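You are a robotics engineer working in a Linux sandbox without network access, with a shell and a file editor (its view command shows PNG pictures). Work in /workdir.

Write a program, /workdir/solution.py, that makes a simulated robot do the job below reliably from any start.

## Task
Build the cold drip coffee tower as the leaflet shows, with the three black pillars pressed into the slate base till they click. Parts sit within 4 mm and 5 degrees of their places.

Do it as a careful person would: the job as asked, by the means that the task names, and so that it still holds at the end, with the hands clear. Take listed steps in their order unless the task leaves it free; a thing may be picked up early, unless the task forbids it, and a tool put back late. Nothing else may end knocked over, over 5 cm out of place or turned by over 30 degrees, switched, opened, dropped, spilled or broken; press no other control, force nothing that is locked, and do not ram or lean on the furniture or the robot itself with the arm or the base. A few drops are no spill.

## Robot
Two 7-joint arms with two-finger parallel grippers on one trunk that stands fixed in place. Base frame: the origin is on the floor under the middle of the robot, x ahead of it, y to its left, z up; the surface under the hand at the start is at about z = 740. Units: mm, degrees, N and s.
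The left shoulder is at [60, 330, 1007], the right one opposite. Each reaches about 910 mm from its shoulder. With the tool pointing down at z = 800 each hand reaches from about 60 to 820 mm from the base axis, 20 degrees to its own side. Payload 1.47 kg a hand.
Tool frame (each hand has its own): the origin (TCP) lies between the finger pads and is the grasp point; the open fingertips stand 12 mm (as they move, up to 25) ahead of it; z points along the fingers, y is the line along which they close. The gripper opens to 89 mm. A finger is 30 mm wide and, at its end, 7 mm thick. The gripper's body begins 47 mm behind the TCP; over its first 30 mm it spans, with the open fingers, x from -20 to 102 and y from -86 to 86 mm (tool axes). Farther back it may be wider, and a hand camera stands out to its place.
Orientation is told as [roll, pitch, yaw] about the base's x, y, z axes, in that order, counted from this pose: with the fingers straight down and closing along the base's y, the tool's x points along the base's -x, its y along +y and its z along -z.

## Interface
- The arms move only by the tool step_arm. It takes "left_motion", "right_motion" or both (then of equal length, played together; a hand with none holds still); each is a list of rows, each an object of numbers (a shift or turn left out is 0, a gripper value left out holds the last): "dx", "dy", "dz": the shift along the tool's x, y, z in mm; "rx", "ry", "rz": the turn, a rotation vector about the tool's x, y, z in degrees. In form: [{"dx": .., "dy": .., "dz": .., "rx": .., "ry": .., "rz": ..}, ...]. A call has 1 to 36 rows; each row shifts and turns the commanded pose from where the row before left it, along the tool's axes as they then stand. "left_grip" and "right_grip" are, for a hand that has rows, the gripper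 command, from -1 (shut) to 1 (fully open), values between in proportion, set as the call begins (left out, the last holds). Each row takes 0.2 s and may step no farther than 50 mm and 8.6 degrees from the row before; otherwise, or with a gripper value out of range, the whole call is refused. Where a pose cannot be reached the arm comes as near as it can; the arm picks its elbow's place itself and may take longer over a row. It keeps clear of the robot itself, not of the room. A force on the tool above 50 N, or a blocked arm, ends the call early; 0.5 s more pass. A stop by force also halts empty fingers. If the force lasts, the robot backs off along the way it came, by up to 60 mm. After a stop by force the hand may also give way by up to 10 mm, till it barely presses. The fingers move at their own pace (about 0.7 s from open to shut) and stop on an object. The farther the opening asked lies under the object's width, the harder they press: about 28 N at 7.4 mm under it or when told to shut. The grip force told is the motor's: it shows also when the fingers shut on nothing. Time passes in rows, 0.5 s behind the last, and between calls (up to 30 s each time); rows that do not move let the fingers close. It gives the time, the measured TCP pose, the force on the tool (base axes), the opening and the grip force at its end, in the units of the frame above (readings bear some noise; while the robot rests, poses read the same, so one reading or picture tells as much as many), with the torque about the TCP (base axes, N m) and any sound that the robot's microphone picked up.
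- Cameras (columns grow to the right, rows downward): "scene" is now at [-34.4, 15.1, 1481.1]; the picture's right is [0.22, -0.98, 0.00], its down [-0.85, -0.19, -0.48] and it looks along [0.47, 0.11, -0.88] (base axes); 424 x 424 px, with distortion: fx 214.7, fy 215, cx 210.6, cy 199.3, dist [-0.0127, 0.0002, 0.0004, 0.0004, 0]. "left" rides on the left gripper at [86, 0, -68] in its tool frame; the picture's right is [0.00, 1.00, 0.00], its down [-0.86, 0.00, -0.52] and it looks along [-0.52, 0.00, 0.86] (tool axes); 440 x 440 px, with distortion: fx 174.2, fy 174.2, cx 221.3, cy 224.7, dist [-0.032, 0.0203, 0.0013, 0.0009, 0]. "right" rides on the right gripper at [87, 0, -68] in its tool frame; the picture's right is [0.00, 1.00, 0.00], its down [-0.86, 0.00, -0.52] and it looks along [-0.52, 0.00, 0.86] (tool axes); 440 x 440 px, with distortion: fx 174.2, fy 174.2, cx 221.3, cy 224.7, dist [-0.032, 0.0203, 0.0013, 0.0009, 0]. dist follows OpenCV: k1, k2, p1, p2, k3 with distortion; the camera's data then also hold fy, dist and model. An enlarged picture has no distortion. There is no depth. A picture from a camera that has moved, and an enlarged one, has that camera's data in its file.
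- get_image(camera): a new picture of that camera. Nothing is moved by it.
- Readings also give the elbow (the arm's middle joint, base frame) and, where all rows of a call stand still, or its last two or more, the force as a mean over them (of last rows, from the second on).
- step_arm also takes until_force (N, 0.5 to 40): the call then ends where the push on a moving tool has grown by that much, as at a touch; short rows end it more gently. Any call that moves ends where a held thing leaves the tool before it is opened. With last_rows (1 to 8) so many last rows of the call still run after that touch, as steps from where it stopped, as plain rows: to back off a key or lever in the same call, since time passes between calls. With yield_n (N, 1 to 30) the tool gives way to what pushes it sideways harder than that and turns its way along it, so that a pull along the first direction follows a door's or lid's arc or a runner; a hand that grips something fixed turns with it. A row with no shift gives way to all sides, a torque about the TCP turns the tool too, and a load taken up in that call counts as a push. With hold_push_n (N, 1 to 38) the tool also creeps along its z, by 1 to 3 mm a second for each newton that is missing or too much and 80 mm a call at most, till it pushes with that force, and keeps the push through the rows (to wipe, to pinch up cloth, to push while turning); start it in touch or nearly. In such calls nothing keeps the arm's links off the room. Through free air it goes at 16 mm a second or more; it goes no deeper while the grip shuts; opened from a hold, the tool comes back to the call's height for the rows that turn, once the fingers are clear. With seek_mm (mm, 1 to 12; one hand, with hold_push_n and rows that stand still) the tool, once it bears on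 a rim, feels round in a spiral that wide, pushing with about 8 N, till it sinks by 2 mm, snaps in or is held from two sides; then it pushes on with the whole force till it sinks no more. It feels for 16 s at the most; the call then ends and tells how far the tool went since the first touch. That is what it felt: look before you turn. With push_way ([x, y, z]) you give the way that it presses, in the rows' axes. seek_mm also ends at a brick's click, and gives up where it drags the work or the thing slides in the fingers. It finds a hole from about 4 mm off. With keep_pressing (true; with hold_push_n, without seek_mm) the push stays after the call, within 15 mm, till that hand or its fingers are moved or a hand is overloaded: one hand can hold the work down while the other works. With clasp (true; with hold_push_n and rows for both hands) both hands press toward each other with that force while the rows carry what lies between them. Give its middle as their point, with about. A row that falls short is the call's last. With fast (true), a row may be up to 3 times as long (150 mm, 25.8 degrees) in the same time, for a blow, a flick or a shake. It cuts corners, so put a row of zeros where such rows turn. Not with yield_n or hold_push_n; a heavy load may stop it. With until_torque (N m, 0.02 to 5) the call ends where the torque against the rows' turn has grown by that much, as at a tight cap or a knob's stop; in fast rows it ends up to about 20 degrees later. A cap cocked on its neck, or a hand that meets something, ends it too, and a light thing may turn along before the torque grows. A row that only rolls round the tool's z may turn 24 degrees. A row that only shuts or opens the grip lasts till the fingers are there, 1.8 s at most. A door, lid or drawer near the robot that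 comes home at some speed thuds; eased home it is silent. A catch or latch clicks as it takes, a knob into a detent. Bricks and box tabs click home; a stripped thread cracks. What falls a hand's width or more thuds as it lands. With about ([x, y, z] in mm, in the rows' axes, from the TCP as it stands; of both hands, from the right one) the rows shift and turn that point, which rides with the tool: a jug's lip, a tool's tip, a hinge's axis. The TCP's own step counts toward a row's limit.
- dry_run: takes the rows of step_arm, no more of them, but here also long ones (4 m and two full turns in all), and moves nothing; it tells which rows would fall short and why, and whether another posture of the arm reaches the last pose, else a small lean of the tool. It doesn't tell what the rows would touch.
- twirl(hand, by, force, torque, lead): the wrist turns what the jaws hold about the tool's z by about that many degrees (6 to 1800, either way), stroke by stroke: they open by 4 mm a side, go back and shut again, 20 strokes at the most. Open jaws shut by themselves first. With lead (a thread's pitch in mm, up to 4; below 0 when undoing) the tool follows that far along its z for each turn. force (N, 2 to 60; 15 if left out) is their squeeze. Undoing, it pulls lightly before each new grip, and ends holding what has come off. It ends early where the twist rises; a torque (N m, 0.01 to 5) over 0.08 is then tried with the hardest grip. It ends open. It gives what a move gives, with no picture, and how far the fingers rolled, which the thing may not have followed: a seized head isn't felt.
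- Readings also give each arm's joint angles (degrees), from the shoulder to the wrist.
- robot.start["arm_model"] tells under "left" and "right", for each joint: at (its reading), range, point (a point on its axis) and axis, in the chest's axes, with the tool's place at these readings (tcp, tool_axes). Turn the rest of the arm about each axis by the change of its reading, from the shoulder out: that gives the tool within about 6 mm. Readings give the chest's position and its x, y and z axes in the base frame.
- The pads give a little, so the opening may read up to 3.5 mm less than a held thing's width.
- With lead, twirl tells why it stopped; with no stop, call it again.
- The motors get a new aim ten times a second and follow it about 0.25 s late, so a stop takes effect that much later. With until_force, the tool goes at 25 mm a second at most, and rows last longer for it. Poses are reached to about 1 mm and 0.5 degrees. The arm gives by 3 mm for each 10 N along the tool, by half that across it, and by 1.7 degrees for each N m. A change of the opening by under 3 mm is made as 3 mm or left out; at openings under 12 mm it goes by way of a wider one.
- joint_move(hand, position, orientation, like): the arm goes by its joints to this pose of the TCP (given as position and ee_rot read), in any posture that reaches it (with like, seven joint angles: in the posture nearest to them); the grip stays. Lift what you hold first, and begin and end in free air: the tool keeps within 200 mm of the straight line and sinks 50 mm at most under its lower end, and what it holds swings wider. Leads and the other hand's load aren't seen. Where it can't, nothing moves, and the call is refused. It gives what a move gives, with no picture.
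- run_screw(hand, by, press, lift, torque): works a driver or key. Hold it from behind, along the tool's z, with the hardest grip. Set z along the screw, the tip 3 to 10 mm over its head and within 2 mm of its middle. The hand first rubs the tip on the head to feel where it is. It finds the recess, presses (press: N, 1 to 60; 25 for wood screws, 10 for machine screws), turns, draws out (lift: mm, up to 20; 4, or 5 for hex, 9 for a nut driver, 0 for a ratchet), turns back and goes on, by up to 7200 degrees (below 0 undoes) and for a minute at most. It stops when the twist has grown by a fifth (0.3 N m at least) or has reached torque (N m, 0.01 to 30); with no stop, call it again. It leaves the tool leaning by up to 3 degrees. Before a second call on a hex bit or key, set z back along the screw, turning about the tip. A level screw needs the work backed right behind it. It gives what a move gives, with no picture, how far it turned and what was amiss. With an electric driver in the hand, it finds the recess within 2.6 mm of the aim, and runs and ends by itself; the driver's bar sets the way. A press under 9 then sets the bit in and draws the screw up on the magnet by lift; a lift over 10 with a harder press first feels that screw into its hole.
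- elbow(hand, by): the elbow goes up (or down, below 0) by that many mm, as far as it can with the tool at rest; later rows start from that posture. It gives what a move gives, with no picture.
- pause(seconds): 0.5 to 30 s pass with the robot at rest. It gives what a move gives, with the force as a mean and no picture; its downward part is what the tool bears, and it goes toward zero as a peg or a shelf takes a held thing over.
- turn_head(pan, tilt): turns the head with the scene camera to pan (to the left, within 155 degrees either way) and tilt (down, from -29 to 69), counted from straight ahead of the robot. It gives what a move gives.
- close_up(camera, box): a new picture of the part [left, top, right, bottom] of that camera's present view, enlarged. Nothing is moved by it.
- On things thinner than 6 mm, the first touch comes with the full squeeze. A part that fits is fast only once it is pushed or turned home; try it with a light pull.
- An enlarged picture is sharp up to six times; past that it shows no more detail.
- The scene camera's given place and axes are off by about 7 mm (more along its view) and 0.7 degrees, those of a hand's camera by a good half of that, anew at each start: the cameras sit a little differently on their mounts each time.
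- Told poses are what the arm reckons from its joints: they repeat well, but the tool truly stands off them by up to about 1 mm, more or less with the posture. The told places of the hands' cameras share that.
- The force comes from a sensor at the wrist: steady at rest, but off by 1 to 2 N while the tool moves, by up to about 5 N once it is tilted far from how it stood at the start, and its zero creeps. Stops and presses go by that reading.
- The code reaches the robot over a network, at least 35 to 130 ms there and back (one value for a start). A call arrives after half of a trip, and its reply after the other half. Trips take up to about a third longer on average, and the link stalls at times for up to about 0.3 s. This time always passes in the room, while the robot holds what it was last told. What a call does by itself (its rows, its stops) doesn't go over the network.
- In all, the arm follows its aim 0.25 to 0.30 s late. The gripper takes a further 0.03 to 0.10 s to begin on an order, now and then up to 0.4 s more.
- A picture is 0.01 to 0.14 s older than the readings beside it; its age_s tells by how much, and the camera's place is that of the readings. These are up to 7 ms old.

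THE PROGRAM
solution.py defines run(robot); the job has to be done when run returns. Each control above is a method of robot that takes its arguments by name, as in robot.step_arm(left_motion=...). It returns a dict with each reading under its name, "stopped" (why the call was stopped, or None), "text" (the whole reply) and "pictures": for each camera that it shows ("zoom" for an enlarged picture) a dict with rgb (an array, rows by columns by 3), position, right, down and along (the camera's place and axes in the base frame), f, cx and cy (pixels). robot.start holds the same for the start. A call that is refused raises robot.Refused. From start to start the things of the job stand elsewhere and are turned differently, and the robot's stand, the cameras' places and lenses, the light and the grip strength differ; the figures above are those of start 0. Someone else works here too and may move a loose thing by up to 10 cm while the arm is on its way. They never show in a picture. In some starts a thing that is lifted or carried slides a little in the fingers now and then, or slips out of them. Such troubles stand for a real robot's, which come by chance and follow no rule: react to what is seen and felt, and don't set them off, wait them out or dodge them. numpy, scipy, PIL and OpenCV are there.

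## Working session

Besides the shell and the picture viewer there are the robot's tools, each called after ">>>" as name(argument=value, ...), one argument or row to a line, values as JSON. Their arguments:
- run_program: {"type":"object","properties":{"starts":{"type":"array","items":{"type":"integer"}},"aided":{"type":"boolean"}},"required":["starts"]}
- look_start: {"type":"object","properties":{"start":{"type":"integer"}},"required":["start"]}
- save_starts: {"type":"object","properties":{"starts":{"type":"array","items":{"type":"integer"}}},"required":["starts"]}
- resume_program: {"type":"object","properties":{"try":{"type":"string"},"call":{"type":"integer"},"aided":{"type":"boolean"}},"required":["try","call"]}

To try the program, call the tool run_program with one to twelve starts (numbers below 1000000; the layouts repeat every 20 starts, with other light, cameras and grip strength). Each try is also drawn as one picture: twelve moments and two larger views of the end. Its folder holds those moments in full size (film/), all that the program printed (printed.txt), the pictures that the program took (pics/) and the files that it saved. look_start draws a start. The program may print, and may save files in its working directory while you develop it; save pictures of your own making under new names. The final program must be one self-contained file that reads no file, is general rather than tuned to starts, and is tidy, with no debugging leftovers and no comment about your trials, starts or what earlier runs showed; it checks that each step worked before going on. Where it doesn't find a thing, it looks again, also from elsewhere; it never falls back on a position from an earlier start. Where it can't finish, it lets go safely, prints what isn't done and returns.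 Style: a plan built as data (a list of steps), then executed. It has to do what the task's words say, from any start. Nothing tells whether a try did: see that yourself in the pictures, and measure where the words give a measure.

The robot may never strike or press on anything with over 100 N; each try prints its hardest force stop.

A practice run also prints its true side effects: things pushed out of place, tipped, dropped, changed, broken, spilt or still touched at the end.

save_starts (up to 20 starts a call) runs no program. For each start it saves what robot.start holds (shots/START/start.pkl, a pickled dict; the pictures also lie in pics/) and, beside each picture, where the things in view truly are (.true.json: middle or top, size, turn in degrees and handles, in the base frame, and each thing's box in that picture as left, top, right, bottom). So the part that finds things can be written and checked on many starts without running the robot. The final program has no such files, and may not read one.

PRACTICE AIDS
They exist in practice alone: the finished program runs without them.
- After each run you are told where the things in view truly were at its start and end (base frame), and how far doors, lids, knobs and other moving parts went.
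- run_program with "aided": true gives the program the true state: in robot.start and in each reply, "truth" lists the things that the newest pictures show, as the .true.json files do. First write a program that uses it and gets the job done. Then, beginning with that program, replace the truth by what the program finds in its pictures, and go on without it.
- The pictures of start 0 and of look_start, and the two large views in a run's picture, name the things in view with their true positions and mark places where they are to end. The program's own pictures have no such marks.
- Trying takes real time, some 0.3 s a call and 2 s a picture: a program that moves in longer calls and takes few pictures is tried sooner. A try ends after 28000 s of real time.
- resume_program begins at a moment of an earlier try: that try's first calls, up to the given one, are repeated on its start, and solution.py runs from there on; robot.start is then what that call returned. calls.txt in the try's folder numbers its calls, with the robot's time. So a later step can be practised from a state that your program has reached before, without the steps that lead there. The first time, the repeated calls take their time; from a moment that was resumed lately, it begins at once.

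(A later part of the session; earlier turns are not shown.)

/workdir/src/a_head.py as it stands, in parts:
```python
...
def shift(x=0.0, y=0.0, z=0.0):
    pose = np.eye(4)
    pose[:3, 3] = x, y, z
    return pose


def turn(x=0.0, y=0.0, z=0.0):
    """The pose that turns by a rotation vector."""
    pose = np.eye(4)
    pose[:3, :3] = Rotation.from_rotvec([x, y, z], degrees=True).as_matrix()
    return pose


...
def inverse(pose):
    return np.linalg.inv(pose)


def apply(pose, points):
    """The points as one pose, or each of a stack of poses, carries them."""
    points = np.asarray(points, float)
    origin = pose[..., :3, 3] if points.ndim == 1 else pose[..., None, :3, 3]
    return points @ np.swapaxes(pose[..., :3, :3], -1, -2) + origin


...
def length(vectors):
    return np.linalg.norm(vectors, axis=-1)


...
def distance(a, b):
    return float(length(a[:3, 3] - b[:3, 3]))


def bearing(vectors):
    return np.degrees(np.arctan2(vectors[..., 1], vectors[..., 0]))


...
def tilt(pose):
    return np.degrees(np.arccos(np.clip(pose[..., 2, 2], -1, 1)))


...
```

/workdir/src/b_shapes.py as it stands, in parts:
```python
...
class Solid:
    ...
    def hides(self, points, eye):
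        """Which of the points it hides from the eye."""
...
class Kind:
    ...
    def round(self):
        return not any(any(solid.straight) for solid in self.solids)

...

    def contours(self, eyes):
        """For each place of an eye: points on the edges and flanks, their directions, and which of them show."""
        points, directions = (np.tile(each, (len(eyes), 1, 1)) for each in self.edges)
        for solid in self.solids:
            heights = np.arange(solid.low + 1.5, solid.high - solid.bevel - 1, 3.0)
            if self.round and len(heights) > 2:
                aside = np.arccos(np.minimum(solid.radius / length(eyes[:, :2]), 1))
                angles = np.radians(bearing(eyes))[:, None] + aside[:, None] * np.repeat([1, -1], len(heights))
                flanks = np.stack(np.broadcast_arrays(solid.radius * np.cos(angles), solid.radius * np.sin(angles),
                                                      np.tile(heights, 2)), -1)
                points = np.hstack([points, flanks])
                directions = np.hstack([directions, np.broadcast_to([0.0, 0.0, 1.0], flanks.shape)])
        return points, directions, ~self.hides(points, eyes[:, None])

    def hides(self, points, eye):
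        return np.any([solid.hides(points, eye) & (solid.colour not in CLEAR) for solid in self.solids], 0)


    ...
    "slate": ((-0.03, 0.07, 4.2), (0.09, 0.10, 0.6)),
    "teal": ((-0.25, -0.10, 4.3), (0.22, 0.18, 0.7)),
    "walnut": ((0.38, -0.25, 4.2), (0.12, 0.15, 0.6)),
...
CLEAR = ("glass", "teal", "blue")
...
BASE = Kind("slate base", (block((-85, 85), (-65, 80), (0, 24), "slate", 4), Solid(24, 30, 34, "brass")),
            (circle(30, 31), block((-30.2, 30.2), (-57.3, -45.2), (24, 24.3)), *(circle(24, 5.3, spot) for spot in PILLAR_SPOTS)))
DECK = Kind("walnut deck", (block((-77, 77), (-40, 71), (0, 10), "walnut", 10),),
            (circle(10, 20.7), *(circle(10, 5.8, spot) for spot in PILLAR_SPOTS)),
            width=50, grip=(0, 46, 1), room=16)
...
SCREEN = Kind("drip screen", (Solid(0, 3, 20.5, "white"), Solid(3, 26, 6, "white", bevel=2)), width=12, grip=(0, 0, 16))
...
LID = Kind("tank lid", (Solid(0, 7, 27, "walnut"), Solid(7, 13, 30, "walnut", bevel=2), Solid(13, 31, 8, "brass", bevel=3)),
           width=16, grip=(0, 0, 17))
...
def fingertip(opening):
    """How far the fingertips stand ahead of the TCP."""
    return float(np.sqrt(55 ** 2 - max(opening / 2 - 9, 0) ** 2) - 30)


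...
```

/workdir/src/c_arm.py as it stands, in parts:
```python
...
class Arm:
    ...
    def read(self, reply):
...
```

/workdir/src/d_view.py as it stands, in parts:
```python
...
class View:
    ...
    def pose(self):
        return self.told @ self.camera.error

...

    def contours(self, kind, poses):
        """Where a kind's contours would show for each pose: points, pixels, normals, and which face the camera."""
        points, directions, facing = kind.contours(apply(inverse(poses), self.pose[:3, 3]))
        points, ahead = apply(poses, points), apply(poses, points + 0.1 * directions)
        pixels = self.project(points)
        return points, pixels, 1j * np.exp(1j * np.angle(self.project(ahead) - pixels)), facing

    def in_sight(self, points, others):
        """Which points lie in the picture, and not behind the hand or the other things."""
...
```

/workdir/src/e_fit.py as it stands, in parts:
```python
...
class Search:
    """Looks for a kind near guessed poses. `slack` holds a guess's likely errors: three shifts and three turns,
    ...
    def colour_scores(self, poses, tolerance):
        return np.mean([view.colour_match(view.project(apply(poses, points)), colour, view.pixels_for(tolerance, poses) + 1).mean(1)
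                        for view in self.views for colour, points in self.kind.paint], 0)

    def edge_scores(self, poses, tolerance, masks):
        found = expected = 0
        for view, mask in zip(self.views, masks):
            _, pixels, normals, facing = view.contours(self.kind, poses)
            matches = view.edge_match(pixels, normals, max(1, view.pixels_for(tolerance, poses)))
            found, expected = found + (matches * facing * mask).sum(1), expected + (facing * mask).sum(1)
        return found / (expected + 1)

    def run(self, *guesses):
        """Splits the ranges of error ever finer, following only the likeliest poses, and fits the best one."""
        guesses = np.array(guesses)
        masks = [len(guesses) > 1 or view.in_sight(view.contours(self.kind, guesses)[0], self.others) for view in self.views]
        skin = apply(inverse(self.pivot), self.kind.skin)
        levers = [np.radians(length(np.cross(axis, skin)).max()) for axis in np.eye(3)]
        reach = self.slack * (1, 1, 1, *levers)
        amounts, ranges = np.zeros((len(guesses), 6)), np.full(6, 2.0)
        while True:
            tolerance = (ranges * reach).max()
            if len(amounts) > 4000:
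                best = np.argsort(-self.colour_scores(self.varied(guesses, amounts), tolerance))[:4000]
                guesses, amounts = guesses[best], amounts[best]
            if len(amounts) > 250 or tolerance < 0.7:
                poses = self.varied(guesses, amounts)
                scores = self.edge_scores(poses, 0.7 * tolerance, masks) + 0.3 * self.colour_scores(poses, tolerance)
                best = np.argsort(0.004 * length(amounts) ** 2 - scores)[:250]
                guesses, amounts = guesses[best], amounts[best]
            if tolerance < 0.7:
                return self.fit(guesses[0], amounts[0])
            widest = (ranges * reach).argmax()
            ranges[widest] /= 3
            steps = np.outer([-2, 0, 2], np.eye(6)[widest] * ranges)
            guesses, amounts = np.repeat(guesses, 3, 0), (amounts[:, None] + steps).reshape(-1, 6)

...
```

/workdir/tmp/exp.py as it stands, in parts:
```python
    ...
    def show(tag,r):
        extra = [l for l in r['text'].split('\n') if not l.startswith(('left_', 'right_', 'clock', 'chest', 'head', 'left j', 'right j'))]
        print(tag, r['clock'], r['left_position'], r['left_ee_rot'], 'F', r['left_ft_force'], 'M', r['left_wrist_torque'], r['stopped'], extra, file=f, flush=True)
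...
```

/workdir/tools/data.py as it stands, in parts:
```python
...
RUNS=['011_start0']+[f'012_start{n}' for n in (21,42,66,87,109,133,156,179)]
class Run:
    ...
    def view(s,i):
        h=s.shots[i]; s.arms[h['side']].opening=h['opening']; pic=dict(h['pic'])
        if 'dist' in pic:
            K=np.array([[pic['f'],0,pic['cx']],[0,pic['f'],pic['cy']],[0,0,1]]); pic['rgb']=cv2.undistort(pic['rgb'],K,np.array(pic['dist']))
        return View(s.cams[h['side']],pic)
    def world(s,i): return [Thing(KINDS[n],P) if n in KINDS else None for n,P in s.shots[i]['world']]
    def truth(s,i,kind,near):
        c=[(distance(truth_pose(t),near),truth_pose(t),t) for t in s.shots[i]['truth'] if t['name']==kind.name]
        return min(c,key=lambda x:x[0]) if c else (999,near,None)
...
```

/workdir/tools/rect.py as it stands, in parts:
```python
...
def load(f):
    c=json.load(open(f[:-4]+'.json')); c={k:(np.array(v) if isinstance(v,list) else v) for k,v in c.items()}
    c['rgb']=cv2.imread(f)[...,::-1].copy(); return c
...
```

```bash
cd /workdir && python3 - <<'E'
p='/workdir/src/b_shapes.py'
s=open(p).read()
s=s.replace('''    def contours(self, eyes):
        """For each place of an eye: points on the edges and flanks, their directions, and which of them show."""''','''    def contours(self, eyes, every):
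        """For each place of an eye: points on the edges and flanks, their directions, and which of them face it."""''')
s=s.replace('''        return points, directions, ~self.hides(points, eyes[:, None])''','''        return points[:, ::every], directions[:, ::every], ~self.hides(points[:, ::every], eyes[:, None])''')
s=s.replace('''        return np.any([solid.hides(points, eye) & (solid.colour not in CLEAR) for solid in self.solids], 0)''','''        hidden = np.zeros(points.shape[:-1], bool)
        for solid in self.solids:
            if solid.colour not in CLEAR:
                hidden |= solid.hides(points, eye)
        return hidden''')
s=s.replace('"teal": ((-0.25, -0.10, 4.3), (0.22, 0.18, 0.7))','"teal": ((-0.20, -0.17, 4.3), (0.25, 0.18, 0.7))')
open(p,'w').write(s)
p='/workdir/src/d_view.py'
s=open(p).read()
s=s.replace('def contours(self, kind, poses):','def contours(self, kind, poses, every=1):').replace('self.pose[:3, 3]))\n        points, ahead','self.pose[:3, 3]), every)\n        points, ahead')
open(p,'w').write(s)
p='/workdir/src/e_fit.py'
s=open(p).read()
s=s.replace('''        found = expected = 0
''','''        found, expected, every = 0, 0, 3 if tolerance > 1 else 1
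''').replace('''view.contours(self.kind, poses)
            matches''','''view.contours(self.kind, poses, every)
            shown = facing & mask[:, ::every]
            matches''').replace('found + (matches * facing * mask).sum(1), expected + (facing * mask).sum(1)','found + (matches * shown).sum(1), expected + shown.sum(1)')
s=s.replace("masks = [len(guesses) > 1 or view.in_sight(view.contours(self.kind, guesses)[0], self.others) for view in self.views]","masks = [view.in_sight(view.contours(self.kind, guesses[:1])[0], self.others) | (len(guesses) > 1) for view in self.views]")
s=s.replace('4000','2500').replace('250 ','150 ').replace(':250]',':150]')
open(p,'w').write(s)
E
cat > tmp/t10.py <<'E'
exec(open('/workdir/tools/data.py').read())
import collections
S=collections.defaultdict(list); rng=np.random.default_rng(0); bad=[]
for name in RUNS[int(sys.argv[1])::2]:
    r=Run(name)
    for i,h in enumerate(r.shots):
        if h['tag'] not in ('spot','measure','load'): continue
        if name[-2:] in ('21','66','87','56') and any(hh['tag']=='load' and hh['world'][hh['which'][0]][0]=='drip screen' for hh in r.shots[:i]): break
        W=r.world(i); v=r.view(i)
        if h['load'] is not None: W[h['load']].pose=v.hand.pose@h['hold']
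        for w in h['which']:
            t=W[w]; k=t.kind; d,P,rec=r.truth(i,k,t.pose)
            if d>8: continue
            others=[o for o in W if o and o is not t and distance(o.pose,P)<250]
            t0=time.time()
            if h['tag']=='load':
                G=t.pose; se=Search(k,[v],(2.5,.8,1.5,.5,2.5,.5),others,inverse(h['hold'])@shift(z=fingertip(k.width)-12))
            else:
                G=shift(*rng.normal(0,1.5,2),0)@P
                tl={BASE:.1,DECK:.5,LID:4,SCREEN:4}.get(k,1)
                se=Search(k,[v],(3,3,.7,tl,tl,0 if k.round else 1),others)
            m=se.run(G); dt=time.time()-t0
            top=(0,0,k.height if k.round else 0) if h['tag']!='load' else (0,0,k.foot)
            e=apply(m.pose,top)-apply(P if h['tag']!='load' else G,top); Rm=v.hand.pose[:3,:3] if h['tag']=='load' else turn(z=bearing(v.hand.pose[:3,0]))[:3,:3]
            f=[]
            for dist in (15,40):
                a=rng.uniform(0,6.28); mf=se.run(shift(dist*np.cos(a),dist*np.sin(a),0)@G); f.append(mf.share if distance(mf.pose,m.pose)>3 else 0)
            col=se.colour_scores(m.pose[None],0)[0]
            key=(k.name,h['tag']+('+' if h['tag']=='measure' and (h['load'] is not None or len(h['which'])>1) else ''))
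            S[key].append([*(e@Rm),tilt(inverse(P if h['tag']!='load' else G)@m.pose),m.share,m.seen,max(f),col,dt])
            if (m.share<.4 or length(e)>3) and m.seen>20: bad.append((name,i,k.name,round(m.share,2),m.seen,e.round(1).tolist()))
pickle.dump((dict(S),bad),open(f'/workdir/tmp/s{sys.argv[1]}.pkl','wb'))
E
cat > tmp/t10b.py <<'E'
import pickle,numpy as np
np.set_printoptions(suppress=True,precision=2,linewidth=200)
A,B=[pickle.load(open(f'/workdir/tmp/s{k}.pkl','rb')) for k in (0,1)]
for k in sorted({*A[0],*B[0]}):
    a=np.array(A[0].get(k,[])+B[0].get(k,[])); n=len(a); a=a[a[:,5]>20]
    print(f'{k[0]:13}{k[1]:9}',n,len(a),'e',a[:,:3].mean(0),'sd',a[:,:3].std(0),'tilt %.1f/%.1f'%(np.median(a[:,3]),a[:,3].max()),'share %.2f/%.2f'%(a[:,4].min(),np.median(a[:,4])),'seen',a[:,5].min(),'false %.2f/%.2f'%(np.median(a[:,6]),a[:,6].max()),'col %.2f/%.2f'%(a[:,7].min(),np.median(a[:,7])),'t%.1f'%a[:,8].mean())
for b in A[1]+B[1]: print(b)
E
(python3 tmp/t10.py 0 > tmp/o0.txt 2>&1 & python3 tmp/t10.py 1 > tmp/o1.txt 2>&1; wait); cat tmp/o0.txt tmp/o1.txt; python3 tmp/t10b.py
```

```text
black pillar load      28 28 e [-1.01  0.22 -0.36] sd [1.97 0.52 0.29] tilt 0.4/4.9 share 0.50/0.55 seen 147.0 false 0.11/0.21 col 0.35/0.48 t0.4
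black pillar measure   25 25 e [-0.57 -0.18  0.03] sd [0.99 0.89 0.1 ] tilt 0.5/2.4 share 0.53/0.67 seen 173.0 false 0.18/0.25 col 0.43/0.58 t0.5
black pillar measure+  57 41 e [-0.3  -0.31  0.  ] sd [0.85 0.71 0.03] tilt 0.2/1.4 share 0.48/0.63 seen 38.0 false 0.17/0.45 col 0.12/0.48 t0.5
black pillar spot      26 26 e [-0.65 -0.33  0.03] sd [0.86 0.79 0.07] tilt 0.2/0.4 share 0.60/0.68 seen 173.0 false 0.19/0.27 col 0.43/0.54 t0.5
brass pillar load      12 12 e [-0.48  0.62 -0.45] sd [0.4  0.44 0.2 ] tilt 0.4/0.6 share 0.54/0.62 seen 139.0 false 0.16/0.51 col 0.32/0.40 t0.2
brass pillar measure   12 12 e [-0.19 -0.11  0.01] sd [0.39 0.58 0.05] tilt 0.1/0.7 share 0.48/0.61 seen 162.0 false 0.18/0.36 col 0.31/0.48 t0.2
brass pillar measure+  21 13 e [-0.79  0.43 -0.01] sd [0.82 0.86 0.05] tilt 0.2/0.3 share 0.49/0.60 seen 125.0 false 0.13/0.31 col 0.24/0.37 t0.2
brass pillar spot      12 12 e [-0.78 -0.17  0.07] sd [0.4  0.41 0.02] tilt 0.1/0.2 share 0.60/0.65 seen 148.0 false 0.15/0.24 col 0.66/0.74 t0.2
drip screen  load      8 8 e [-0.75  0.25  0.1 ] sd [0.53 0.39 0.18] tilt 0.5/0.7 share 0.57/0.66 seen 100.0 false 0.14/0.20 col 0.12/0.22 t0.1
drip screen  measure   4 4 e [-0.67 -0.28 -0.05] sd [0.39 0.4  0.04] tilt 0.3/0.4 share 0.61/0.67 seen 99.0 false 0.17/0.32 col 0.40/0.66 t0.2
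drip screen  spot      8 8 e [-0.36  0.1  -0.09] sd [0.3  0.62 0.03] tilt 0.2/0.3 share 0.63/0.67 seen 115.0 false 0.10/0.15 col 0.54/0.81 t0.2
glass beaker load      9 9 e [-0.42  0.18 -0.11] sd [0.34 0.43 0.5 ] tilt 0.2/0.7 share 0.45/0.58 seen 435.0 false 0.18/0.22 col 0.51/0.61 t0.2
glass beaker measure   9 9 e [-0.24  0.25  0.28] sd [0.95 0.58 0.31] tilt 0.2/0.7 share 0.60/0.66 seen 363.0 false 0.23/0.38 col 0.53/0.59 t0.2
glass beaker spot      9 9 e [-0.48  0.08  0.14] sd [0.5  0.69 0.19] tilt 0.2/0.3 share 0.55/0.62 seen 441.0 false 0.20/0.34 col 0.64/0.71 t0.2
grounds cup  load      8 8 e [-0.39  0.32 -0.36] sd [0.92 0.42 0.35] tilt 0.2/1.7 share 0.50/0.60 seen 242.0 false 0.11/0.30 col 0.27/0.42 t0.6
grounds cup  measure   8 8 e [-0.39  0.15 -0.03] sd [0.72 0.41 0.1 ] tilt 0.1/0.3 share 0.51/0.59 seen 247.0 false 0.12/0.24 col 0.47/0.58 t0.4
grounds cup  measure+  8 8 e [-0.35 -0.11  0.02] sd [0.84 0.4  0.06] tilt 0.1/0.2 share 0.49/0.62 seen 216.0 false 0.09/0.18 col 0.36/0.54 t0.4
grounds cup  spot      8 8 e [-0.64  0.1   0.12] sd [0.54 0.67 0.07] tilt 0.3/0.4 share 0.49/0.57 seen 232.0 false 0.21/0.25 col 0.43/0.50 t0.5
slate base   measure+  37 37 e [-0.2   0.1   0.09] sd [0.7  0.81 0.22] tilt 0.0/0.0 share 0.54/0.70 seen 190.0 false 0.23/0.38 col 0.16/0.52 t0.4
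tank lid     load      4 4 e [ 0.02  0.47 -0.27] sd [0.42 0.41 0.38] tilt 0.2/0.4 share 0.61/0.65 seen 136.0 false 0.13/0.15 col 0.32/0.34 t0.5
tank lid     measure   4 4 e [-0.46  0.07 -0.03] sd [0.19 0.26 0.03] tilt 0.2/0.2 share 0.60/0.67 seen 150.0 false 0.08/0.11 col 0.63/0.70 t0.4
tank lid     spot      4 4 e [-0.27 -0.34  0.28] sd [0.23 0.47 0.08] tilt 0.2/0.3 share 0.64/0.70 seen 168.0 false 0.10/0.12 col 0.60/0.65 t0.5
walnut deck  load      12 12 e [ 0.05  0.39 -0.56] sd [1.05 0.45 0.29] tilt 0.2/1.2 share 0.62/0.71 seen 136.0 false 0.13/0.25 col 0.30/0.55 t0.2
walnut deck  measure   12 12 e [-0.32 -0.27  0.6 ] sd [0.52 0.96 0.42] tilt 0.1/0.2 share 0.66/0.73 seen 140.0 false 0.18/0.26 col 0.45/0.62 t0.3
walnut deck  measure+  12 12 e [0.14 0.25 0.35] sd [0.72 0.45 0.14] tilt 0.0/0.1 share 0.58/0.70 seen 124.0 false 0.15/0.21 col 0.55/0.69 t0.3
walnut deck  spot      13 13 e [-0.12 -0.17  0.56] sd [0.56 0.82 0.29] tilt 0.1/0.2 share 0.66/0.73 seen 163.0 false 0.19/0.27 col 0.58/0.71 t0.2
water tank   load      4 4 e [0.18 0.3  0.18] sd [0.87 0.53 0.33] tilt 0.5/0.7 share 0.46/0.47 seen 348.0 false 0.12/0.18 col 0.65/0.69 t0.5
water tank   measure   4 4 e [-0.09 -0.39  0.24] sd [0.14 0.35 0.08] tilt 0.2/0.2 share 0.57/0.63 seen 267.0 false 0.15/0.19 col 0.58/0.66 t0.3
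water tank   measure+  4 4 e [ 0.16 -0.14 -0.03] sd [0.26 0.21 0.11] tilt 0.2/0.2 share 0.55/0.60 seen 159.0 false 0.19/0.21 col 0.51/0.69 t0.3
water tank   spot      4 4 e [-0.21 -0.06  0.2 ] sd [0.33 0.45 0.09] tilt 0.1/0.2 share 0.58/0.60 seen 267.0 false 0.14/0.17 col 0.58/0.64 t0.2
('012_start21', 30, 'black pillar', np.float64(0.6), 173, [-4.4, -0.9, 0.5])
('012_start21', 32, 'black pillar', np.float64(0.56), 182, [6.5, 3.4, -0.3])
('012_start21', 34, 'black pillar', np.float64(0.54), 182, [6.0, 3.3, -0.0])
('012_start21', 35, 'black pillar', np.float64(0.59), 174, [-2.9, -0.9, -0.3])
('012_start21', 36, 'black pillar', np.float64(0.59), 173, [-3.8, -1.5, 0.1])
```

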